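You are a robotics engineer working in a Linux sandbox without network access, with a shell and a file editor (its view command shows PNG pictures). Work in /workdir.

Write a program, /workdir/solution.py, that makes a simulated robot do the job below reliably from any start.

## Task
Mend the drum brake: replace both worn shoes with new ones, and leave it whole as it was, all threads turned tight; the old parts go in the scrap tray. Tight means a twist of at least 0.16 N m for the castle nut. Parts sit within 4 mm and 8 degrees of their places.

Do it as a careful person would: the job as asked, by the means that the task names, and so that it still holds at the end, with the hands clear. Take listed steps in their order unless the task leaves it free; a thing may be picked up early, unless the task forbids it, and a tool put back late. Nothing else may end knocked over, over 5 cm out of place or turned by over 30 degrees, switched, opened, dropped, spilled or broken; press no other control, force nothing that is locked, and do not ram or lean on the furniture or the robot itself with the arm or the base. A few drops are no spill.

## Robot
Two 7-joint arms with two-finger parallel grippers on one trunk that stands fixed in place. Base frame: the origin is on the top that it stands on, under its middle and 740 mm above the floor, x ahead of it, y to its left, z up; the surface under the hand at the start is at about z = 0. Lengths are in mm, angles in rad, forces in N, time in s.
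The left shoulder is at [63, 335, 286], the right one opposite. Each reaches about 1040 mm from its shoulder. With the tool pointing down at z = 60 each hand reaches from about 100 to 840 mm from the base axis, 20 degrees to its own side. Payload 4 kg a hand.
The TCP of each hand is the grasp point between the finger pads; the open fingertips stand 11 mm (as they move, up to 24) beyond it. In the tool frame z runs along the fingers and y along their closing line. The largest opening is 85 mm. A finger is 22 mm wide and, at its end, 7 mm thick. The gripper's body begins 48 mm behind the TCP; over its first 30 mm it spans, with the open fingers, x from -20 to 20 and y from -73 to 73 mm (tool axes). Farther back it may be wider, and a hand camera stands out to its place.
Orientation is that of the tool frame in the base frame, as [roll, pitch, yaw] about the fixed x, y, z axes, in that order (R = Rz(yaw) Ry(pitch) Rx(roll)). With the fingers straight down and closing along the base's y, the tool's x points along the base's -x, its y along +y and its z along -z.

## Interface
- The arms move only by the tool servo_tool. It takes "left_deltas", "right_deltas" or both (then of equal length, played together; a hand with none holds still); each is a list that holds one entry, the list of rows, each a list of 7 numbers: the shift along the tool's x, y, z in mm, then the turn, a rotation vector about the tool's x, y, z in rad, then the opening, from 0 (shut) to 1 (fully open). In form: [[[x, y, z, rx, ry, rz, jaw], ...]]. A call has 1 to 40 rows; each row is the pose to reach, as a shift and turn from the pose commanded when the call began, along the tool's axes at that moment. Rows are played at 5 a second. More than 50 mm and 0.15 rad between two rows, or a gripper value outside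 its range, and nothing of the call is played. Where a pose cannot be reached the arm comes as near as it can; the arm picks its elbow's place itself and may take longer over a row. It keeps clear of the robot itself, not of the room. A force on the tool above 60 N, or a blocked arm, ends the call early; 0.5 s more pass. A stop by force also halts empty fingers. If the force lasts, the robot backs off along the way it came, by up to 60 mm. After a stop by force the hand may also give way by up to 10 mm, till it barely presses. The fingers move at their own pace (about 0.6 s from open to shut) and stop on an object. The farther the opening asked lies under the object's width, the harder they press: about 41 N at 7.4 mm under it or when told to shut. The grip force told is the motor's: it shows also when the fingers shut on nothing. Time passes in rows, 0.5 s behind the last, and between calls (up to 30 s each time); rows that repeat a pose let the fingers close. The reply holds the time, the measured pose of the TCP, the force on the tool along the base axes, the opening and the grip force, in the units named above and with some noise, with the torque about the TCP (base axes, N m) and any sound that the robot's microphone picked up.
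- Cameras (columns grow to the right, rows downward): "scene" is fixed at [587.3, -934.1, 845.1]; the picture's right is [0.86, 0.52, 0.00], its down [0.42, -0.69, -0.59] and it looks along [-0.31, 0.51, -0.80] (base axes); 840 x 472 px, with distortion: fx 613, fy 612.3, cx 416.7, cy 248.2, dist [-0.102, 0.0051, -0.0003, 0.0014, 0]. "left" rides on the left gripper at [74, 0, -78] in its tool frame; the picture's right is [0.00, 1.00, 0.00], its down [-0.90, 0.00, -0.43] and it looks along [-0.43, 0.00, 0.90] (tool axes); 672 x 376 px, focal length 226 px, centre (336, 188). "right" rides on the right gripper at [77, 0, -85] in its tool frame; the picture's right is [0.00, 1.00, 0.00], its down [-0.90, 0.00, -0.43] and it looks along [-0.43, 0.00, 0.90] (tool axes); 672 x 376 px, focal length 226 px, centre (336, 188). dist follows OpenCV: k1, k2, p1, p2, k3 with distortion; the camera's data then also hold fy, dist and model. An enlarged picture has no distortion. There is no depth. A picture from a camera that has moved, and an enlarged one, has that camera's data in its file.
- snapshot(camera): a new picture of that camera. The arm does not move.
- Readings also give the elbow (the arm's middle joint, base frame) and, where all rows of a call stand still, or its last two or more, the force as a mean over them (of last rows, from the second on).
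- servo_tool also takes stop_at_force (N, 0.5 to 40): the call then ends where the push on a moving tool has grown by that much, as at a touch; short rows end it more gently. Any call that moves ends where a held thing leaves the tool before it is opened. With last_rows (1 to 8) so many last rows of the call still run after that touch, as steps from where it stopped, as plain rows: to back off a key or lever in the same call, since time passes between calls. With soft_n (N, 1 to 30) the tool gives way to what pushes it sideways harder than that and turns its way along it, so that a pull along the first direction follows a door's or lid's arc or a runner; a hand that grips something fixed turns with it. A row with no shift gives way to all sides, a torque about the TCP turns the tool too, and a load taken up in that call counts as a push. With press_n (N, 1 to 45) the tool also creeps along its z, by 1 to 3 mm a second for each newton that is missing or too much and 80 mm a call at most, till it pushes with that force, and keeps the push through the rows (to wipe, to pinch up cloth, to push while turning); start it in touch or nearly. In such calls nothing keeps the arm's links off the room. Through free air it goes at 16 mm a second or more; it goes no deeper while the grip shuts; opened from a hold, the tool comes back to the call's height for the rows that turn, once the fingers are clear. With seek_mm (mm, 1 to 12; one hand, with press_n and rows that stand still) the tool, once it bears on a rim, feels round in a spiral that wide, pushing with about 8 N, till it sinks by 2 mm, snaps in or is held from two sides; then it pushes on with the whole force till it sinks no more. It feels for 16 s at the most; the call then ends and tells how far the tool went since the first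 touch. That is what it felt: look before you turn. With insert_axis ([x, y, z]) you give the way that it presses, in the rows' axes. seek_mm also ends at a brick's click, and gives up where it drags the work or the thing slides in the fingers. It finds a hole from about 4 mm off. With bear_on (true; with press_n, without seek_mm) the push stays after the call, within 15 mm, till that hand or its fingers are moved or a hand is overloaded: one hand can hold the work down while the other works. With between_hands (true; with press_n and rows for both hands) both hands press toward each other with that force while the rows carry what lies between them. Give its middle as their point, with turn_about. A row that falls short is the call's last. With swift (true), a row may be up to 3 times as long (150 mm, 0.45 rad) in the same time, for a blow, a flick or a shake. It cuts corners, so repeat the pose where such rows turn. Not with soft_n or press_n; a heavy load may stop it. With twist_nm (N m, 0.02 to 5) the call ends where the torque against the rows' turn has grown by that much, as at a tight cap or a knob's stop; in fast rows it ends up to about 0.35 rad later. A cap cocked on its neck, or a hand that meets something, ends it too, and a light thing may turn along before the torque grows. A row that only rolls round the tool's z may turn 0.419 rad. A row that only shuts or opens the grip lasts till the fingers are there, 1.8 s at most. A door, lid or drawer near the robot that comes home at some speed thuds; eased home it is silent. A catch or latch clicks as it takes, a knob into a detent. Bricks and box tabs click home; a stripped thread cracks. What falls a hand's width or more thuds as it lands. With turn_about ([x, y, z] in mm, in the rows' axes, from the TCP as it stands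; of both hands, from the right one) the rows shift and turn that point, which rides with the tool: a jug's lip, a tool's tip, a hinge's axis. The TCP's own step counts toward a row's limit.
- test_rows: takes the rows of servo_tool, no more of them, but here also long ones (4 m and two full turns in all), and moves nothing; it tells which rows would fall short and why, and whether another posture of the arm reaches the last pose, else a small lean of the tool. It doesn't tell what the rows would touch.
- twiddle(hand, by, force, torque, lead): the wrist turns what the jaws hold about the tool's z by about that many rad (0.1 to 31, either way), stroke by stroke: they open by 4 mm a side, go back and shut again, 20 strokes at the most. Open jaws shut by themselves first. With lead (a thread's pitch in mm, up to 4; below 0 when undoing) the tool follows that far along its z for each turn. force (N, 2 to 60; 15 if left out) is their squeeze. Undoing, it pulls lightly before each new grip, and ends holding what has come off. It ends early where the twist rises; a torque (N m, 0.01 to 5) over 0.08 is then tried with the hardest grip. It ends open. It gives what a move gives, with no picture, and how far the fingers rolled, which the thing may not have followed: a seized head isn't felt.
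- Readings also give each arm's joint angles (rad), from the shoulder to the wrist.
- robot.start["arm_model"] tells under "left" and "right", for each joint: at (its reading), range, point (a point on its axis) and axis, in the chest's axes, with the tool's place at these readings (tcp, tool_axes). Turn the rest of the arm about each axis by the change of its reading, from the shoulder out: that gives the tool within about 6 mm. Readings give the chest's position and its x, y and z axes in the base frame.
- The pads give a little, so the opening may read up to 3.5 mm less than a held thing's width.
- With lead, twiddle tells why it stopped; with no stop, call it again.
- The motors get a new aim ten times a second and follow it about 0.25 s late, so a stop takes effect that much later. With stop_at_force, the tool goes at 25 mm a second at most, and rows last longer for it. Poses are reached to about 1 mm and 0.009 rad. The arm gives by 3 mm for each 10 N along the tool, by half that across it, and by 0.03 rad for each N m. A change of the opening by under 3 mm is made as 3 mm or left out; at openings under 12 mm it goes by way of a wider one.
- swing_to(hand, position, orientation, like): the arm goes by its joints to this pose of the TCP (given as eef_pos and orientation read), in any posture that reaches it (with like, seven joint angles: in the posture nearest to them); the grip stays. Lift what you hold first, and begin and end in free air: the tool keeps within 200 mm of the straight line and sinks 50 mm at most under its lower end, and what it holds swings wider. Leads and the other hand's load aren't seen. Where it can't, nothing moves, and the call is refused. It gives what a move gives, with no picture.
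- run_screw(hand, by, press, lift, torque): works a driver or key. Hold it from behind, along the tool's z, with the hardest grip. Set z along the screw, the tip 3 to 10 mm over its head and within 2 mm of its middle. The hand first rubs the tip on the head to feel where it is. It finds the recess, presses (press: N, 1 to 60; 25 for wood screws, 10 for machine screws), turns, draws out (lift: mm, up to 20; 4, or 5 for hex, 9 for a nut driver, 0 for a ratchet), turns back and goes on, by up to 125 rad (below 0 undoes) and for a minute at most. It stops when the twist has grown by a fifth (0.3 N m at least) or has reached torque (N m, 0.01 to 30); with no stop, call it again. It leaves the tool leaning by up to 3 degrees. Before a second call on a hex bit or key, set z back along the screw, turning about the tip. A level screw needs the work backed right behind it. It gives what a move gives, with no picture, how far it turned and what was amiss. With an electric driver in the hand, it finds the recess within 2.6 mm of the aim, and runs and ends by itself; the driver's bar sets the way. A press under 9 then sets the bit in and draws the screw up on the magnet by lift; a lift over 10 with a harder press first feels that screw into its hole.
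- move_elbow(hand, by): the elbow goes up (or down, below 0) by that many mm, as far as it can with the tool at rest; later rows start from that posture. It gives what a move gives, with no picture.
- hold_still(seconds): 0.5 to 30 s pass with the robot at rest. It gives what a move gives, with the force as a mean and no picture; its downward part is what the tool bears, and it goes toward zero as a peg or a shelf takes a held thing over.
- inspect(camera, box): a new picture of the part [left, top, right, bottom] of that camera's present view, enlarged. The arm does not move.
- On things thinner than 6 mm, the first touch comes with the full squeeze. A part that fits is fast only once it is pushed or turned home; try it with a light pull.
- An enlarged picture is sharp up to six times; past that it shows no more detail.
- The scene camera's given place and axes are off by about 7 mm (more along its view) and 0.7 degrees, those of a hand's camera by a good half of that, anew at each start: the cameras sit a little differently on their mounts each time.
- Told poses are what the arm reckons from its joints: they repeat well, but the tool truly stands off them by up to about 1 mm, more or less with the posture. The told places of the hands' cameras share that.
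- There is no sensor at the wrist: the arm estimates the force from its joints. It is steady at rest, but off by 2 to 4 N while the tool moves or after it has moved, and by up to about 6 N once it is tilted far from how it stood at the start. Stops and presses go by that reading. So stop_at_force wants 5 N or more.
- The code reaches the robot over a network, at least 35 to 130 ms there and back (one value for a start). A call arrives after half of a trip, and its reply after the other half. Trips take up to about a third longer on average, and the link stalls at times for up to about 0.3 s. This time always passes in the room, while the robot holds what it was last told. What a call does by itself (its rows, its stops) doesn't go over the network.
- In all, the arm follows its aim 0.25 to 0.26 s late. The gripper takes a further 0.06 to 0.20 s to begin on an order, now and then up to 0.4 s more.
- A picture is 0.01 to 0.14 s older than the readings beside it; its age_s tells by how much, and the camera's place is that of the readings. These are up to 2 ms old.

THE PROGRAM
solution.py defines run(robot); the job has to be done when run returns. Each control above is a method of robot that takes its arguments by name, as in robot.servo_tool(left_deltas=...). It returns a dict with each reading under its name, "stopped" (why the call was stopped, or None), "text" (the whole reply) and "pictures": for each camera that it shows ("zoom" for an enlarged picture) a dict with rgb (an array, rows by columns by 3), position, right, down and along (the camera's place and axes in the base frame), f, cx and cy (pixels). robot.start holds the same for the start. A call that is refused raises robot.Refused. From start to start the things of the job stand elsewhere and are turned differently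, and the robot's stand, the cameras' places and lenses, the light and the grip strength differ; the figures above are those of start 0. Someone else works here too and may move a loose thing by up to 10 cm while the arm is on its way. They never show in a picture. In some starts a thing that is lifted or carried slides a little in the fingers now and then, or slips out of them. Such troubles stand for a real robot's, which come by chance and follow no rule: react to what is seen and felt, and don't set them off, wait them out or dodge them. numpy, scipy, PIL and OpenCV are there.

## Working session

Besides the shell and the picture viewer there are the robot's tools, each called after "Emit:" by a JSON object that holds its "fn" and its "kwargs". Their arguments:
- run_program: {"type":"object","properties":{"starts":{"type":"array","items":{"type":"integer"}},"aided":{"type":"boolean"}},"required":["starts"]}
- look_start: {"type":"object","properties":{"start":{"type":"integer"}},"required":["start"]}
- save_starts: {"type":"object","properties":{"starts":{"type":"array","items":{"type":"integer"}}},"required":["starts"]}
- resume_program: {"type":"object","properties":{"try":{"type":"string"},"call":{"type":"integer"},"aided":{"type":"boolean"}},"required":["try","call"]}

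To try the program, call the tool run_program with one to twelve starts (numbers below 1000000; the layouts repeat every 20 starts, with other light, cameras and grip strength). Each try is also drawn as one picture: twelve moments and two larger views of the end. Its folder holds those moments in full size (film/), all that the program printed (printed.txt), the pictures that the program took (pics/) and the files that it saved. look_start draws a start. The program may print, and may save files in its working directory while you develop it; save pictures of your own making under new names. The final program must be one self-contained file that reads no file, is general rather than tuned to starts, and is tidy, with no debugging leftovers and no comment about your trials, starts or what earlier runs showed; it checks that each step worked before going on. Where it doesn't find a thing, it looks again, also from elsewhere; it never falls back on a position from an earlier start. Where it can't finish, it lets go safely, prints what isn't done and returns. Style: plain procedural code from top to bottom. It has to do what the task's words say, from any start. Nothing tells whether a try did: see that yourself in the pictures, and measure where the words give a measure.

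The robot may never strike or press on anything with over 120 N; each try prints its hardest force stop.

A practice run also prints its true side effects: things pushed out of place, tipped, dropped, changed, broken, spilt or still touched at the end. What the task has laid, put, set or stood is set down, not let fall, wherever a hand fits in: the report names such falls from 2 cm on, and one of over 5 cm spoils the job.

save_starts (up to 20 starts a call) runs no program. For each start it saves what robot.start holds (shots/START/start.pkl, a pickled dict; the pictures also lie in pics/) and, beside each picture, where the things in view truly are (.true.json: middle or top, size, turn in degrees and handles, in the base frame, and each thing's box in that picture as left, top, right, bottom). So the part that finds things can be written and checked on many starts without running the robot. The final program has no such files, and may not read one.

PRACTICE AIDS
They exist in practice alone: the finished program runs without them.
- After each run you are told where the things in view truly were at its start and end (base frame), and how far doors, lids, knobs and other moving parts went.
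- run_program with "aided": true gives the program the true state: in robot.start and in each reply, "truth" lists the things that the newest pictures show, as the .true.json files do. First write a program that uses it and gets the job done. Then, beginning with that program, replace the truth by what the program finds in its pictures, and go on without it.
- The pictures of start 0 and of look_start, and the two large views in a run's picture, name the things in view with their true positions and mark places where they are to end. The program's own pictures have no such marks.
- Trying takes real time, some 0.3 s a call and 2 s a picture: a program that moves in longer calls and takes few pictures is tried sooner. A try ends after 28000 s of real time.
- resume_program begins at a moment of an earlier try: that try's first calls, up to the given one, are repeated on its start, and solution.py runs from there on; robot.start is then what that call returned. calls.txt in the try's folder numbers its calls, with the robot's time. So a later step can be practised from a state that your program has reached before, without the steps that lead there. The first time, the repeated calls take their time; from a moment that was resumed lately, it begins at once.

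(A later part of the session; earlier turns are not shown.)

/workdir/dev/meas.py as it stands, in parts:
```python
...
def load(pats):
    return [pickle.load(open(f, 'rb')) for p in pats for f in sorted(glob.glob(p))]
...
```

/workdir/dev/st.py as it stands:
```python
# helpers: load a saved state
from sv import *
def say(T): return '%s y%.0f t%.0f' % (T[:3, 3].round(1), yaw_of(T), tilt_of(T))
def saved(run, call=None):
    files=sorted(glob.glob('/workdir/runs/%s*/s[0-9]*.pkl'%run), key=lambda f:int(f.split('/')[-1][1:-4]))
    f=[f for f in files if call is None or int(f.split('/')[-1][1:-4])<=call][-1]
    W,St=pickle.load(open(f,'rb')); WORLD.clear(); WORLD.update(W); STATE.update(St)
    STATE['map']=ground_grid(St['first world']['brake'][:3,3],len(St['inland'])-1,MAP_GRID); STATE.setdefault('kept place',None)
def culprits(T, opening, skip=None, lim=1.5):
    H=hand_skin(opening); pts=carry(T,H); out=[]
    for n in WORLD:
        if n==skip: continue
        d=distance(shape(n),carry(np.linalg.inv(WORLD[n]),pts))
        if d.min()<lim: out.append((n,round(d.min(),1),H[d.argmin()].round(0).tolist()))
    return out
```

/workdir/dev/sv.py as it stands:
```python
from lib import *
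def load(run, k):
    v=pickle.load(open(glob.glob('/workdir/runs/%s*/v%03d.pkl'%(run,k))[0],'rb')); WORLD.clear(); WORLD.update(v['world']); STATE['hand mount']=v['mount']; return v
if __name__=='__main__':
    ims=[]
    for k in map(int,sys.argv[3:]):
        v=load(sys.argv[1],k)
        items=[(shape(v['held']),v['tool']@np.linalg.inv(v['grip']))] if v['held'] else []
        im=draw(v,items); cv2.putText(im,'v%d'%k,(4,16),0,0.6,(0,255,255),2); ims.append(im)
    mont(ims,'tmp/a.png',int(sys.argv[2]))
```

Emit:
{"fn": "run_program", "kwargs": {"starts": [215,219,205,204,217,211,201,208], "aided": true}}

```text
start 215: the program ran to its end; ended at 2282 s after 605 calls; force stops 0; side effects: none; picture: runs/033_start215/film.png
truly, at the start (base frame, mm): new brake shoe middle [488.0, -490.0, 14.0], turned 85.0 degrees; new brake shoe middle [408.0, -619.0, 14.0], turned -123.0 degrees; brake drum middle [297.0, -396.0, 74.0], turned -45.0 degrees; thick brass washer middle [297.0, -396.0, 104.0], turned -45.0 degrees; castle nut middle [297.0, -396.0, 114.0], turned -45.0 degrees; scrap tray top [159.0, -138.0, 4.0], turned -45.0 degrees; leaflet middle [499.0, -137.0, 133.0], turned -58.0 degrees
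truly, at the end (base frame, mm): new brake shoe middle [321.0, -420.0, 59.0], turned -45.0 degrees; green return spring middle [356.0, -176.0, 6.0], turned -113.0 degrees; new brake shoe middle [274.0, -373.0, 59.0], turned 135.0 degrees; green return spring middle [451.0, -352.0, 6.0], turned -30.0 degrees; brake drum middle [629.0, -437.0, 27.0], turned -54.0 degrees; thick brass washer middle [402.0, -305.0, 3.0], turned -30.0 degrees; castle nut middle [405.0, -530.0, 8.0], turned 86.0 degrees; worn shoe middle [127.0, -106.0, 18.0], turned -45.0 degrees; worn shoe middle [192.0, -173.0, 18.0], turned 135.0 degrees; scrap tray top [159.0, -138.0, 4.0], turned -45.0 degrees; scrap tray middle [159.0, -138.0, 18.0], turned -45.0 degrees; leaflet middle [499.0, -137.0, 133.0], turned -58.0 degrees
Stopped: harness ends here. Not done: fit the new shoes, the springs and the drum; put back the washer; turn the nut tight.

start 219: the program ran to its end; ended at 4010 s after 1090 calls; force stops 0; side effects: none; picture: runs/033_start219/film.png
truly, at the start (base frame, mm): new brake shoe middle [370.0, -529.0, 14.0], turned -66.0 degrees; new brake shoe middle [491.0, -589.0, 14.0], turned 100.0 degrees; brake drum middle [297.0, -396.0, 74.0], turned -45.0 degrees; thick brass washer middle [297.0, -396.0, 104.0], turned -45.0 degrees; castle nut middle [297.0, -396.0, 114.0], turned -45.0 degrees; scrap tray top [159.0, -138.0, 4.0], turned -45.0 degrees; cork friction disc middle [552.0, -771.0, 28.0], turned -36.0 degrees; cork friction disc middle [658.0, -665.0, 28.0], turned -22.0 degrees; leaflet middle [473.0, -290.0, 133.0], turned -49.0 degrees; black spring plate middle [651.0, -870.0, 28.0], turned -37.0 degrees
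truly, at the end (base frame, mm): new brake shoe middle [274.0, -373.0, 59.0], turned 135.0 degrees; green return spring middle [425.0, -714.0, 6.0], turned -60.0 degrees; new brake shoe middle [322.0, -420.0, 59.0], turned -44.0 degrees; green return spring middle [657.0, -584.0, 6.0], turned -60.0 degrees; brake drum middle [743.0, -569.0, 27.0], turned -53.0 degrees; thick brass washer middle [330.0, -621.0, 3.0], turned -85.0 degrees; castle nut middle [247.0, -555.0, 8.0], turned 113.0 degrees; worn shoe middle [182.0, -181.0, 32.0], turned -136.0 degrees; worn shoe middle [116.0, -121.0, 32.0], turned -137.0 degrees; scrap tray top [159.0, -138.0, 4.0], turned -45.0 degrees; leaflet middle [566.0, -354.0, 133.0], turned -49.0 degrees; scrap tray middle [159.0, -138.0, 18.0], turned -45.0 degrees
Stopped: harness ends here. Not done: fit the new shoes, the springs and the drum; put back the washer; turn the nut tight.

start 205: the program ran to its end; ended at 2228 s after 544 calls; force stops 0; side effects: none; picture: runs/033_start205/film.png
truly, at the start (base frame, mm): new brake shoe middle [422.0, -544.0, 14.0], turned 136.0 degrees; new brake shoe middle [642.0, -477.0, 14.0], turned 163.0 degrees; brake drum middle [297.0, -396.0, 74.0], turned -45.0 degrees; thick brass washer middle [297.0, -396.0, 104.0], turned -45.0 degrees; castle nut middle [297.0, -396.0, 114.0], turned -45.0 degrees; scrap tray top [159.0, -138.0, 4.0], turned -45.0 degrees; leaflet middle [520.0, -175.0, 133.0], turned -54.0 degrees; cork friction disc middle [552.0, -771.0, 28.0], turned -36.0 degrees; cork friction disc middle [658.0, -665.0, 28.0], turned -22.0 degrees
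truly, at the end (base frame, mm): new brake shoe middle [273.0, -373.0, 59.0], turned 135.0 degrees; green return spring middle [328.0, -180.0, 6.0], turned 28.0 degrees; new brake shoe middle [321.0, -420.0, 59.0], turned -45.0 degrees; green return spring middle [318.0, -593.0, 6.0], turned -60.0 degrees; brake drum middle [545.0, -568.0, 27.0], turned -54.0 degrees; thick brass washer middle [439.0, -448.0, 3.0], turned -58.0 degrees; castle nut middle [400.0, -304.0, 8.0], turned 150.0 degrees; worn shoe middle [192.0, -170.0, 17.0], turned 135.0 degrees; worn shoe middle [116.0, -122.0, 32.0], turned 46.0 degrees; scrap tray top [159.0, -138.0, 4.0], turned -45.0 degrees; scrap tray middle [159.0, -138.0, 18.0], turned -45.0 degrees; leaflet middle [520.0, -175.0, 133.0], turned -54.0 degrees
Stopped: harness ends here. Not done: fit the new shoes, the springs and the drum; put back the washer; turn the nut tight.

start 204: the program ran to its end; ended at 2536 s after 633 calls; force stops 0; side effects: none; picture: runs/033_start204/film.png
truly, at the start (base frame, mm): new brake shoe middle [354.0, -598.0, 14.0], turned 43.0 degrees; new brake shoe middle [525.0, -620.0, 14.0], turned -36.0 degrees; brake drum middle [297.0, -396.0, 74.0], turned -45.0 degrees; thick brass washer middle [297.0, -396.0, 104.0], turned -45.0 degrees; castle nut middle [297.0, -396.0, 114.0], turned -45.0 degrees; scrap tray top [159.0, -138.0, 4.0], turned -45.0 degrees; leaflet middle [519.0, -265.0, 133.0], turned -26.0 degrees
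truly, at the end (base frame, mm): new brake shoe middle [321.0, -419.0, 59.0], turned -45.0 degrees; green return spring middle [425.0, -725.0, 6.0], turned -60.0 degrees; new brake shoe middle [273.0, -373.0, 59.0], turned 135.0 degrees; green return spring middle [608.0, -519.0, 6.0], turned -30.0 degrees; brake drum middle [473.0, -544.0, 27.0], turned -54.0 degrees; thick brass washer middle [546.0, -448.0, 3.0], turned -30.0 degrees; castle nut middle [257.0, -544.0, 8.0], turned 90.0 degrees; worn shoe middle [126.0, -106.0, 18.0], turned -45.0 degrees; worn shoe middle [182.0, -182.0, 32.0], turned -135.0 degrees; scrap tray top [159.0, -138.0, 4.0], turned -45.0 degrees; leaflet middle [522.0, -262.0, 133.0], turned -28.0 degrees; scrap tray middle [159.0, -138.0, 18.0], turned -45.0 degrees
Stopped: harness ends here. Not done: fit the new shoes, the springs and the drum; put back the washer; turn the nut tight.

start 217: the program ran to its end; ended at 1671 s after 437 calls; force stops 0; side effects: none; picture: runs/033_start217/film.png
truly, at the start (base frame, mm): new brake shoe middle [353.0, -560.0, 14.0], turned 165.0 degrees; new brake shoe middle [493.0, -437.0, 14.0], turned -46.0 degrees; brake drum middle [297.0, -396.0, 74.0], turned -45.0 degrees; thick brass washer middle [297.0, -396.0, 104.0], turned -45.0 degrees; castle nut middle [297.0, -396.0, 114.0], turned -45.0 degrees; scrap tray top [159.0, -138.0, 4.0], turned -45.0 degrees; leaflet middle [443.0, -52.0, 133.0], turned -53.0 degrees
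truly, at the end (base frame, mm): new brake shoe middle [321.0, -420.0, 59.0], turned -45.0 degrees; green return spring middle [386.0, -216.0, 6.0], turned 99.0 degrees; new brake shoe middle [274.0, -373.0, 59.0], turned 135.0 degrees; green return spring middle [582.0, -328.0, 6.0], turned 0.0 degrees; brake drum middle [498.0, -581.0, 27.0], turned -54.0 degrees; thick brass washer middle [257.0, -544.0, 3.0], turned -90.0 degrees; castle nut middle [377.0, -318.0, 8.0], turned 105.0 degrees; worn shoe middle [182.0, -181.0, 32.0], turned -134.0 degrees; worn shoe middle [117.0, -119.0, 32.0], turned -134.0 degrees; scrap tray top [159.0, -138.0, 4.0], turned -45.0 degrees; scrap tray middle [159.0, -138.0, 18.0], turned -45.0 degrees; leaflet middle [443.0, -52.0, 133.0], turned -53.0 degrees
Stopped: harness ends here. Not done: fit the new shoes, the springs and the drum; put back the washer; turn the nut tight.

start 211: the program ran to its end; ended at 2545 s after 630 calls; force stops 0; side effects: none; picture: runs/033_start211/film.png
truly, at the start (base frame, mm): new brake shoe middle [375.0, -559.0, 14.0], turned 96.0 degrees; new brake shoe middle [411.0, -269.0, 14.0], turned -101.0 degrees; brake drum middle [262.0, -361.0, 74.0], turned -45.0 degrees; thick brass washer middle [262.0, -361.0, 104.0], turned -45.0 degrees; castle nut middle [262.0, -361.0, 114.0], turned -45.0 degrees; scrap tray top [124.0, -103.0, 4.0], turned -45.0 degrees; leaflet middle [535.0, -125.0, 133.0], turned -42.0 degrees; cork friction disc middle [622.0, -629.0, 28.0], turned -22.0 degrees; cork friction disc middle [516.0, -735.0, 28.0], turned -36.0 degrees
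truly, at the end (base frame, mm): new brake shoe middle [285.0, -384.0, 59.0], turned -45.0 degrees; green return spring middle [318.0, -97.0, 6.0], turned -41.0 degrees; new brake shoe middle [238.0, -337.0, 59.0], turned 135.0 degrees; green return spring middle [607.0, -424.0, 6.0], turned 0.0 degrees; brake drum middle [462.0, -424.0, 27.0], turned -54.0 degrees; thick brass washer middle [269.0, -546.0, 3.0], turned -87.0 degrees; castle nut middle [333.0, -475.0, 8.0], turned -52.0 degrees; worn shoe middle [155.0, -112.0, 18.0], turned -15.0 degrees; worn shoe middle [94.0, -71.0, 17.0], turned -46.0 degrees; scrap tray top [124.0, -103.0, 4.0], turned -45.0 degrees; scrap tray middle [124.0, -103.0, 18.0], turned -45.0 degrees; leaflet middle [535.0, -125.0, 133.0], turned -42.0 degrees
Stopped: harness ends here. Not done: fit the new shoes, the springs and the drum; put back the washer; turn the nut tight.

start 201: the program ran to its end; ended at 2329 s after 571 calls; force stops 0; side effects: none; picture: runs/033_start201/film.png
truly, at the start (base frame, mm): new brake shoe middle [454.0, -645.0, 14.0], turned 134.0 degrees; new brake shoe middle [538.0, -549.0, 14.0], turned -129.0 degrees; brake drum middle [368.0, -467.0, 74.0], turned -45.0 degrees; thick brass washer middle [368.0, -467.0, 104.0], turned -45.0 degrees; castle nut middle [368.0, -467.0, 114.0], turned -45.0 degrees; scrap tray top [230.0, -209.0, 4.0], turned -45.0 degrees; leaflet middle [653.0, -310.0, 133.0], turned -60.0 degrees
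truly, at the end (base frame, mm): new brake shoe middle [391.0, -489.0, 59.0], turned -45.0 degrees; green return spring middle [340.0, -638.0, 6.0], turned -60.0 degrees; new brake shoe middle [344.0, -443.0, 59.0], turned 135.0 degrees; green return spring middle [558.0, -458.0, 6.0], turned -30.0 degrees; brake drum middle [436.0, -302.0, 27.0], turned -24.0 degrees; thick brass washer middle [509.0, -410.0, 3.0], turned -30.0 degrees; castle nut middle [280.0, -566.0, 8.0], turned 90.0 degrees; worn shoe middle [198.0, -178.0, 18.0], turned -44.0 degrees; worn shoe middle [263.0, -241.0, 32.0], turned -135.0 degrees; scrap tray top [230.0, -209.0, 4.0], turned -45.0 degrees; scrap tray middle [230.0, -209.0, 18.0], turned -45.0 degrees; leaflet middle [653.0, -310.0, 133.0], turned -60.0 degrees
Stopped: harness ends here. Not done: fit the new shoes, the springs and the drum; put back the washer; turn the nut tight.

start 208: the program ran to its end; ended at 2284 s after 631 calls; force stops 0; side effects: none; picture: runs/033_start208/film.png
truly, at the start (base frame, mm): new brake shoe middle [472.0, -549.0, 14.0], turned -69.0 degrees; new brake shoe middle [311.0, -573.0, 14.0], turned 60.0 degrees; brake drum middle [332.0, -431.0, 74.0], turned -45.0 degrees; thick brass washer middle [332.0, -431.0, 104.0], turned -45.0 degrees; castle nut middle [332.0, -431.0, 114.0], turned -45.0 degrees; scrap tray top [194.0, -173.0, 4.0], turned -45.0 degrees; leaflet middle [554.0, -230.0, 133.0], turned -42.0 degrees
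truly, at the end (base frame, mm): new brake shoe middle [309.0, -408.0, 59.0], turned 135.0 degrees; green return spring middle [605.0, -520.0, 6.0], turned -30.0 degrees; new brake shoe middle [356.0, -455.0, 59.0], turned -45.0 degrees; green return spring middle [499.0, -398.0, 6.0], turned 0.0 degrees; brake drum middle [461.0, -687.0, 27.0], turned -54.0 degrees; thick brass washer middle [378.0, -281.0, 3.0], turned -32.0 degrees; castle nut middle [437.0, -339.0, 8.0], turned 150.0 degrees; worn shoe middle [227.0, -206.0, 18.0], turned 135.0 degrees; worn shoe middle [163.0, -142.0, 17.0], turned -45.0 degrees; scrap tray top [194.0, -172.0, 4.0], turned -45.0 degrees; leaflet middle [554.0, -230.0, 133.0], turned -42.0 degrees; scrap tray middle [194.0, -172.0, 18.0], turned -45.0 degrees
Stopped: harness ends here. Not done: fit the new shoes, the springs and the drum; put back the washer; turn the nut tight.
```

```bash
cd /workdir; cat > dev/r10.py <<'EOF'
from st import *
for run in sys.argv[2:]:
    last=None
    for f in sorted(glob.glob('/workdir/runs/%s/v[0-9]*.pkl'%run)):
        v=pickle.load(open(f,'rb'))
        for t in v['truth']:
            if sys.argv[1] in t['name'] and 'centre' in t:
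                if last is None or np.abs(np.subtract(t['centre'],last)).max()>1.5: print(run,f[-8:],'(prev %s)'%(prev if last else ''),t['centre'],t['yaw'],'tool',v['tool'][:3,3].round(),v['held'])
                last=t['centre']; prev=f[-8:]
EOF
python3 dev/r10.py leaflet 033_start219 033_start204; grep -c "DROP" runs/033*/log.txt; grep -h "\*\* hunt" runs/033*/log.txt | awk '{print $9, $NF}' | sort | uniq -c | sort -rn | head -30
```

```text
033_start219 v001.pkl (prev ) [473.0, -290.0, 133.0] -49.0 tool [ 202. -452.  320.] None
033_start219 v045.pkl (prev v044.pkl) [475.0, -289.0, 133.0] -49.0 tool [ 266. -286.  220.] None
033_start219 v101.pkl (prev v100.pkl) [479.0, -305.0, 133.0] -49.0 tool [ 424. -476.  188.] None
033_start219 v105.pkl (prev v104.pkl) [482.0, -314.0, 133.0] -49.0 tool [ 427. -458.  188.] None
033_start219 v109.pkl (prev v108.pkl) [486.0, -332.0, 133.0] -50.0 tool [ 432. -473.  178.] None
033_start219 v117.pkl (prev v116.pkl) [495.0, -346.0, 133.0] -50.0 tool [ 411. -472.  173.] None
033_start219 v126.pkl (prev v125.pkl) [494.0, -347.0, 133.0] -49.0 tool [ 409. -476.  147.] None
033_start219 v127.pkl (prev v126.pkl) [496.0, -347.0, 133.0] -49.0 tool [ 406. -481.  168.] None
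033_start219 v129.pkl (prev v128.pkl) [494.0, -345.0, 133.0] -48.0 tool [ 397. -570.   90.] None
033_start219 v135.pkl (prev v134.pkl) [502.0, -353.0, 133.0] -48.0 tool [ 372. -480.  175.] None
033_start219 v139.pkl (prev v138.pkl) [503.0, -348.0, 133.0] -48.0 tool [ 344. -504.  187.] None
033_start219 v143.pkl (prev v142.pkl) [508.0, -360.0, 133.0] -48.0 tool [ 397. -494.  179.] None
033_start219 v154.pkl (prev v153.pkl) [517.0, -350.0, 133.0] -46.0 tool [ 650. -418.  308.] None
033_start219 v159.pkl (prev v158.pkl) [519.0, -351.0, 133.0] -46.0 tool [ 567. -516.  188.] None
033_start219 v163.pkl (prev v162.pkl) [539.0, -331.0, 133.0] -47.0 tool [ 545. -538.  187.] None
033_start219 v193.pkl (prev v191.pkl) [565.0, -354.0, 133.0] -48.0 tool [ 338. -575.  297.] None
033_start204 v001.pkl (prev ) [519.0, -265.0, 133.0] -26.0 tool [ 208. -443.  320.] None
033_start204 v032.pkl (prev v031.pkl) [521.0, -263.0, 133.0] -27.0 tool [ 232. -277.  270.] None
runs/033_start201/log.txt:5
runs/033_start204/log.txt:6
runs/033_start205/log.txt:6
runs/033_start208/log.txt:6
runs/033_start211/log.txt:6
runs/033_start215/log.txt:6
runs/033_start217/log.txt:5
runs/033_start219/log.txt:6
     27 OK 0
     13 OK 90
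     13 OK 168
      6 MISSED 90
      5 outside 168
      2 OK 9
      2 OK 11
      1 WRONG 90
      1 WRONG 0
      1 OK 7
      1 OK 54
      1 OK 23
      1 OK 165
      1 OK 163
      1 OK 10
      1 MISSED 168
      1 -396.0, 0
      1 -318.0, 0
```

```bash
cd /workdir && wc -l src/*.py && ls runs | tail -20 && cat mk.sh
```

```text
   18 src/00_head.py
  160 src/10_geom.py
  142 src/20_parts.py
  305 src/30_vis.py
  192 src/40_move.py
  178 src/45_plan.py
  160 src/50_survey.py
  158 src/55_find.py
  218 src/60_handle.py
  145 src/70_job.py
 1676 total
031_start2
031_start4
032_start201
032_start204
032_start205
032_start206
032_start208
032_start211
032_start212
032_start215
032_start218
032_start219
033_start201
033_start204
033_start205
033_start208
033_start211
033_start215
033_start217
033_start219
cat src/*.py dev/trace.py > solution.py
```

```bash
cd /workdir && cat src/00_head.py src/10_geom.py src/20_parts.py
```

```text
"""Replace both shoes of a drum brake, using the right arm and its hand camera."""
import functools
import itertools
import math

import cv2
import numpy as np
from scipy.ndimage import distance_transform_edt, label, maximum_filter1d
from scipy.spatial.transform import Rotation

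STATE = {}
WORLD = {}


class Stuck(Exception):
    """The job cannot go on."""


# ---------------------------------------------------------------- poses and solids

UP = np.array([0.0, 0.0, 1.0])
ON_ITS_SIDE = np.array([[0.0, 0.0, 1.0], [1.0, 0.0, 0.0], [0.0, 1.0, 0.0]])


def unit(heading):
    return np.array([math.cos(math.radians(heading)), math.sin(math.radians(heading)), 0.0])


def wrap(angle, period=360.0):
    return (angle + period / 2) % period - period / 2


def pose(position=(0, 0, 0), yaw=0.0, pitch=0.0, roll=0.0):
    """A 4 x 4 pose from a position and angles in degrees."""
    T = np.eye(4)
    T[:3, :3] = Rotation.from_euler('ZYX', [yaw, pitch, roll], degrees=True).as_matrix()
    T[:3, 3] = position
    return T


def carry(T, points):
    return np.asarray(points, float) @ T[:3, :3].T + T[:3, 3]


def shifted(T, by):
    return pose(by) @ T


def raised(T, by):
    return shifted(T, by * UP)


def yaw_of(T):
    return math.degrees(math.atan2(T[1, 0], T[0, 0]))


def tilt_of(T):
    return math.degrees(math.acos(np.clip(T[2, 2], -1, 1)))


def levelled(T):
    return pose(T[:3, 3], yaw_of(T))


def nudge(step):
    """The small motion given by three shifts in mm and three turns in degrees."""
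    T = np.eye(4)
    T[:3, :3] = Rotation.from_rotvec(np.radians(step[3:6])).as_matrix()
    T[:3, 3] = step[:3]
    return T


def disc(at, radius, z0, z1, bore=0.0, arc=None, show='nfs', axes=np.eye(3)):
    """An upright cylinder, tube or sector. show names the edges to trace: near rim, far rim, sides, contour."""
    return dict(at=np.array(at[:2], float), radius=radius, bore=bore, arc=arc, z=(z0, z1), show=show, axes=axes)


def prism(corners, z0, z1, bore=0.0, show='nfs', axes=np.eye(3)):
    """An upright prism over a convex outline, perhaps with a hole through its middle."""
    corners = np.array(corners, float)[:, :2]
    sides = np.roll(corners, -1, 0) - corners
    normals = sides[:, ::-1] * [1, -1] / np.linalg.norm(sides, axis=1, keepdims=True)
    normals *= np.sign(((corners - corners.mean(0)) * normals).sum(1))[:, None]
    return dict(at=corners.mean(0), corners=corners, normals=normals, bore=bore, arc=None, z=(z0, z1), show=show, axes=axes)


def block(at, length, width, z0, z1, yaw=0.0, **more):
    outline = np.array([[1, 1, 0], [-1, 1, 0], [-1, -1, 0], [1, -1, 0]]) * [length / 2, width / 2, 0]
    return prism(carry(pose((at[0], at[1], 0), yaw), outline), z0, z1, **more)


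def hexagon(at, flats, z0, z1, yaw=0.0, **more):
    return prism([at[:2] + flats / math.sqrt(3) * unit(yaw + 30 + 60 * k)[:2] for k in range(6)], z0, z1, **more)


def distance(solids, points):
    """How far the points lie outside the solids; below zero inside."""
    nearest = np.full(points.shape[:-1], 1e4)
    for s in solids:
        P = points @ s['axes']
        x, y = P[..., 0] - s['at'][0], P[..., 1] - s['at'][1]
        if 'corners' in s:
            walls = [x * n[0] + y * n[1] - (c - s['at']) @ n for c, n in zip(s['corners'], s['normals'])]
        else:
            walls = [np.sqrt(x * x + y * y) - s['radius']]
        if s['bore']:
            walls.append(s['bore'] - np.sqrt(x * x + y * y))
        if s['arc']:
            a, b = unit(s['arc'][0]), unit(s['arc'][1])
            walls += [x * a[1] - y * a[0], y * b[0] - x * b[1]]
        across, along = functools.reduce(np.maximum, walls), np.maximum(s['z'][0] - P[..., 2], P[..., 2] - s['z'][1])
        corner = np.sqrt(np.maximum(across, 0) ** 2 + np.maximum(along, 0) ** 2)
        nearest = np.minimum(nearest, corner + np.minimum(np.maximum(across, along), 0))
    return nearest


def outline(s, gap):
    """Points round a solid's ground plan, their outward normals, and its corners."""
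    points, normals, (a0, a1) = [], [], s['arc'] or (0, 360)
    for r, sign in ((s.get('radius'), 1), (s['bore'], -1)):
        if r:
            count = max(12, int(math.radians(a1 - a0) * r / gap))
            angles = np.radians(a0 + (a1 - a0) * (np.arange(count) + 0.5) / count)
            out = np.stack([np.cos(angles), np.sin(angles)], -1)
            points.append(s['at'] + r * out)
            normals.append(sign * out)
    if 'corners' in s:
        straight, corners = zip(s['corners'], np.roll(s['corners'], -1, 0), s['normals']), list(s['corners'])
    else:
        straight = [(s['at'] + s['bore'] * unit(a)[:2], s['at'] + s['radius'] * unit(a)[:2], unit(a + side)[:2])
                    for a, side in zip(s['arc'] or (), (-90, 90))]
        corners = [end for a, b, _ in straight for end in (a, b)]
    for a, b, normal in straight:
        count = max(2, int(np.linalg.norm(b - a) / gap))
        points.append(a + np.outer((np.arange(count) + 0.5) / count, b - a))
        normals.append(np.tile(normal, (count, 1)))
    return np.vstack(points), np.vstack(normals), corners


def skin(solids, gap):
    """Points on the rims and walls of the solids."""
    points = []
    for s in solids:
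        flat, _, corners = outline(s, gap)
        levels = np.linspace(*s['z'], int((s['z'][1] - s['z'][0]) / gap) + 2)
        points.append(np.array([[*p, z] for z in levels for p in [*flat, *corners]]) @ s['axes'].T)
    return np.vstack(points)


def edges(solids, eye, gap):
    """Points on the traced edges of the solids as seen from eye, and the edges' directions. Side on, all contours count."""
    rows = []
    for s in (s for s in solids if s['show']):
        flat, normals, corners = outline(s, gap)
        local, seen_from, ones = [], eye @ s['axes'], np.ones((len(flat), 1))
        show = s['show'] + ('cs' if abs(seen_from[2]) < 0.5 * np.linalg.norm(seen_from) and s['axes'] is not ON_ITS_SIDE else '')
        for z, other_z, sign in ((s['z'][1], s['z'][0], 1), (*s['z'], -1)):
            rim = np.hstack([flat, z * ones, normals[:, ::-1] * [-1, 1], 0 * ones, normals, sign * ones])
            if ('n' if sign * (seen_from[2] - other_z) > 0 else 'f') in show:
                local.append(rim)
            elif 'c' in show:
                local.append(rim[((seen_from[:2] - flat) * normals).sum(1) * sign * (seen_from[2] - z) < 0])
        if 's' in show:
            x, y = seen_from[:2] - s['at']
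            if not corners and math.hypot(x, y) > 1.5 * s['radius']:
                spread = math.degrees(math.acos(s['radius'] / math.hypot(x, y)))
                corners = [s['at'] + s['radius'] * unit(math.degrees(math.atan2(y, x)) + k * spread)[:2] for k in (-1, 1)]
            count = max(1, int((s['z'][1] - s['z'][0]) / gap))
            for c in corners:
                out = (c - s['at']) / np.linalg.norm(c - s['at'])
                local.append([[*c, z, 0, 0, 1, *out, 0] for z in np.interp(np.arange(count) + 0.5, (0, count), s['z'])])
        if local:
            rows.append(np.vstack(local).reshape(-1, 3, 3) @ s['axes'].T)
    points, ways, outward = np.vstack(rows).transpose(1, 0, 2)
    exposed = distance(solids, points + 0.5 * outward) > 0.2
    return points[exposed], ways[exposed]


# ---------------------------------------------------------------- the parts, each in its own frame

def finger_solids(opening):
    """Pads, fingers and links of the gripper in the tool's frame."""
    half, tip = opening / 2, tip_reach(opening)
    solids = []
    for side in (1, -1):
        for width, corners in (
                (11.2, [(half, tip), (half + 7.3, tip), (half + 7.3, tip - 38), (half, tip - 38)]),
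                (8, [(half + 7, tip - 5), (half + 14.5, tip - 7), (half + 14.5, tip - 42), (half + 7, tip - 42)]),
                (8, [(half + 7, tip - 34), (half + 14.5, tip - 34), (half + 26, tip - 45), (half + 7, tip - 50)]),
                (14, [(half + 20, tip - 48), (half + 26, tip - 44), (half + 31, tip - 47), (66 + half / 4, -66 - half / 2),
                      (58, -76 - half / 2)]),
                (14, [(half + 1.5, tip - 39), (half + 14, tip - 39), (20, -80), (7, -80)]),
                (19, [(half * 0.6 + 3, -42), (half * 0.6 + 17, -42), (20, -84), (7, -84)]),
                (15, [(0, -48), (22, -48), (43, -84), (0, -84)])):
            solids.append(prism(np.array(corners) * [side, 1], -width, width, axes=ON_ITS_SIDE))
    return solids


def tip_reach(opening):
    """How far the fingertips stand beyond the TCP."""
    return np.sqrt(57.5 ** 2 - (opening / 2 - 5.5) ** 2) - 33.0


@functools.cache
def hand_skin(opening):
    """Points on the whole hand, closest together at the fingers' ends."""
    solids = finger_solids(opening)
    return np.vstack([skin([s], 2.5 if s['corners'][:, 1].max() > 0 else 5.0) for s in solids] + [HAND_BODY])


def both(make):
    return make(1) + make(-1)


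HAND_BODY = skin([disc((0, 0), 42, -340, -98), block((-46, 0), 24, 36, -123, -84), block((66, 0), 60, 36, -125, -80),
                  block((55, 0), 46, 92, -172, -133), block((0, 0), 40, 86, -100, -80)], 12.0)
PLATE = [block((0, 0), 160.3, 160.3, 0, 8.5, show='n')] + \
    [s for x in (66.7, -66.7) for y in (66.7, -66.7) for s in (disc((x, y), 8.3, 8.5, 10.2, show='n'), disc((x, y), 6.5, 10, 16, show=''))]
BACKPLATE = [disc((0, 0), 69.5, 41, 45, show='n'), disc((0, 0), 30, 8, 41, show='')]
SPINDLE = [disc((0, 0), 10.5, 45, 75.6, show='ns'), disc((0, 0), 7.5, 75.6, 104, show='s'),
           disc((0, 0), 6, 104, 123, show='s'), disc((0, 0), 5, 123, 124.1, show='n')]
ANCHORS = both(lambda k: [disc((13.6 * k, 48.55 * k), 4, 45, 57, show='s'), disc((13.6 * k, 48.55 * k), 2.9, 57, 58.2, show='n'),
                          block((3.2 * k, -50.8 * k), 5, 13, 45, 58, show='n')])
BRAKE = PLATE + BACKPLATE + SPINDLE + ANCHORS
SHOE = [disc((0, 0), 53.3, 0, 5.1, bore=36.1, arc=(-68.2, 64.5), show='n'),
        disc((0, 0), 57.9, 0, 22.2, bore=53.2, arc=(-68.2, 63.9), show='n'),
        disc((0, 0), 62, 1, 21.2, bore=57.9, arc=(-62, 57.9), show='n'),
        disc((13.6, 48.55), 8.6, 0, 8, bore=4.8, show='n'),
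        disc((0, 0), 57.9, 0, 12.2, bore=42, arc=(-80.2, -68.1), show='n')] + \
    both(lambda k: [disc((33.2, 30.2 * k), 4.8, 5, 19.4, show='ns'), disc((33.2, 30.2 * k), 2.2, 19.4, 26.2, show='s'),
                    disc((33.2, 30.2 * k), 1.2, 26.2, 27.3, show='n')])
SPRING = [disc((0, 0), 5.55, -22, 22, axes=ON_ITS_SIDE, show='s'), disc((0, 0), 1.1, -28, 28, axes=ON_ITS_SIDE, show='s')] + \
    both(lambda k: [disc((33.2 * k, 0), 5.7, -1.2, 1.2, bore=3.1, show='c')])
DRUM = [disc((0, 0), 67, 28.6, 33.2, bore=8.2, show='n'), disc((0, 0), 67.3, 0.5, 28.6, bore=63, show='f'),
        disc((0, 0), 19.6, 33, 53.9, bore=8.3, show='ns')] + \
    [s for at in (56 * unit(72 * k) for k in range(5)) for s in (
        disc(at, 7.3, 33, 36.7, show='n'), disc(at, 3.8, 36.7, 49, show='s'), disc(at, 3, 49, 50.4, show='n'))]
WASHER = [disc((0, 0), 15, 0.3, 5.8, bore=8.2, show='nf')]
NUT = [hexagon(np.zeros(2), 24.1, 0, 11.5, bore=6.3)] + [block(9.1 * unit(60 * k), 4.1, 4.1, 11.5, 15.2, 60 * k, show='n') for k in range(6)]
TRAY = both(lambda k: [block((0, 78.6 * k), 148.4, 2.2, 0, 34.5, show='n'), block((84.1 * k, 0), 2.2, 137.6, 0, 34.5, show='n')]) + \
    [disc(np.sign(unit(a + 45)[:2]) * (74.2, 68.8), 11, 0, 34.5, bore=8.8, arc=(a, a + 90), show='n') for a in range(0, 360, 90)] + \
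    [block((0, 0), 164, 154, 0, 4, show='')]
LEAFLET = [prism([(-96.5, 0), (55, 264), (60, 261), (96.5, 0)], -210, 210, axes=ON_ITS_SIDE)]
ARM = [disc((0, 0), 55, 0, 350)]
SHAPES = dict(brake=BRAKE, shoe=SHOE, spring=SPRING, drum=DRUM, washer=WASHER, nut=NUT, tray=TRAY, leaflet=LEAFLET, arm=ARM)
SKINS = {name: skin(solids, 20.0 if name in ('leaflet', 'arm') else 5.0) for name, solids in SHAPES.items()}
STACK = dict(drum=47.0, washer=101.0, nut=107.0)


def kind(name):
    return name.split()[-1]


def shape(name):
    return SHAPES[kind(name)]


def middle(name):
    return (SKINS[kind(name)].min(0) + SKINS[kind(name)].max(0)) / 2


def girth(name):
    """The radius of a part's ground plan."""
    return np.linalg.norm((SKINS[kind(name)] - middle(name))[:, :2], axis=1).max()


def apart(name, A, B):
    """How far a part's farthest point moves from one pose to the other."""
    return np.linalg.norm(carry(A, SKINS[kind(name)]) - carry(B, SKINS[kind(name)]), axis=1).max()


def held_pose():
    return STATE['tool'] @ np.linalg.inv(STATE['grip'])


def others(name=None):
    """The shapes and poses of all known things but one, the hand's load included."""
    things = {**WORLD, STATE['held']: held_pose()} if STATE['held'] else WORLD
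    return [(shape(other), T) for other, T in things.items() if other != name]


def gaps(points, limit, skip=None):
    """How far each point lies from the known things, up to a limit."""
    gap = np.full(points.shape[:-1], float(limit))
    for name, T in WORLD.items():
        local, extent = carry(np.linalg.inv(T), points), SKINS[kind(name)]
        near = ((local > extent.min(0) - limit) & (local < extent.max(0) + limit)).all(-1)
        if name != skip and near.any():
            gap[near] = np.minimum(gap[near], distance(shape(name), local[near]))
    return gap


def lattice(reaches, steps):
    axes = [np.arange(-int(r / s), int(r / s) + 1) * s for r, s in zip(reaches, steps)]
    return np.stack(np.meshgrid(*axes, indexing='ij'), -1).reshape(-1, len(axes)).astype(float)


def rests(name, T):
    """Whether a part in that pose would touch the bench or another thing without lying inside it."""
    inner = (SKINS[kind(name)][:, None] + lattice([1.2] * 3, [1.2] * 3)).reshape(-1, 3)
    inner = carry(T, inner[distance(shape(name), inner) < -1])
    gap = np.minimum(gaps(inner, 6, name), inner[:, 2] + 1)
    return gap.min() < 6 and np.mean(gap < 0) < 0.06


def grounded(name, T):
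    """The pose moved up or down a little, to where the part just touches what lies under it."""
    shifts = np.arange(-3, 3.1, 0.25)
    points = carry(T, skin(shape(name), 2.5)) + shifts[:, None, None] * UP
    overlap = -np.minimum(gaps(points, 1, name), points[..., 2] - 0.4).min(1).clip(max=0)
    best = (overlap + 0.3 * shifts).argmin()
    return raised(T, shifts[best]) if best else T


def standing(name, turn, place):
    """A part's pose when it is turned like that, with its middle over the place and its lowest point on it."""
    points = carry(turn, SKINS[kind(name)])
    return shifted(turn, place - [*carry(turn, middle(name))[:2], points[:, 2].min() - 0.4])
```

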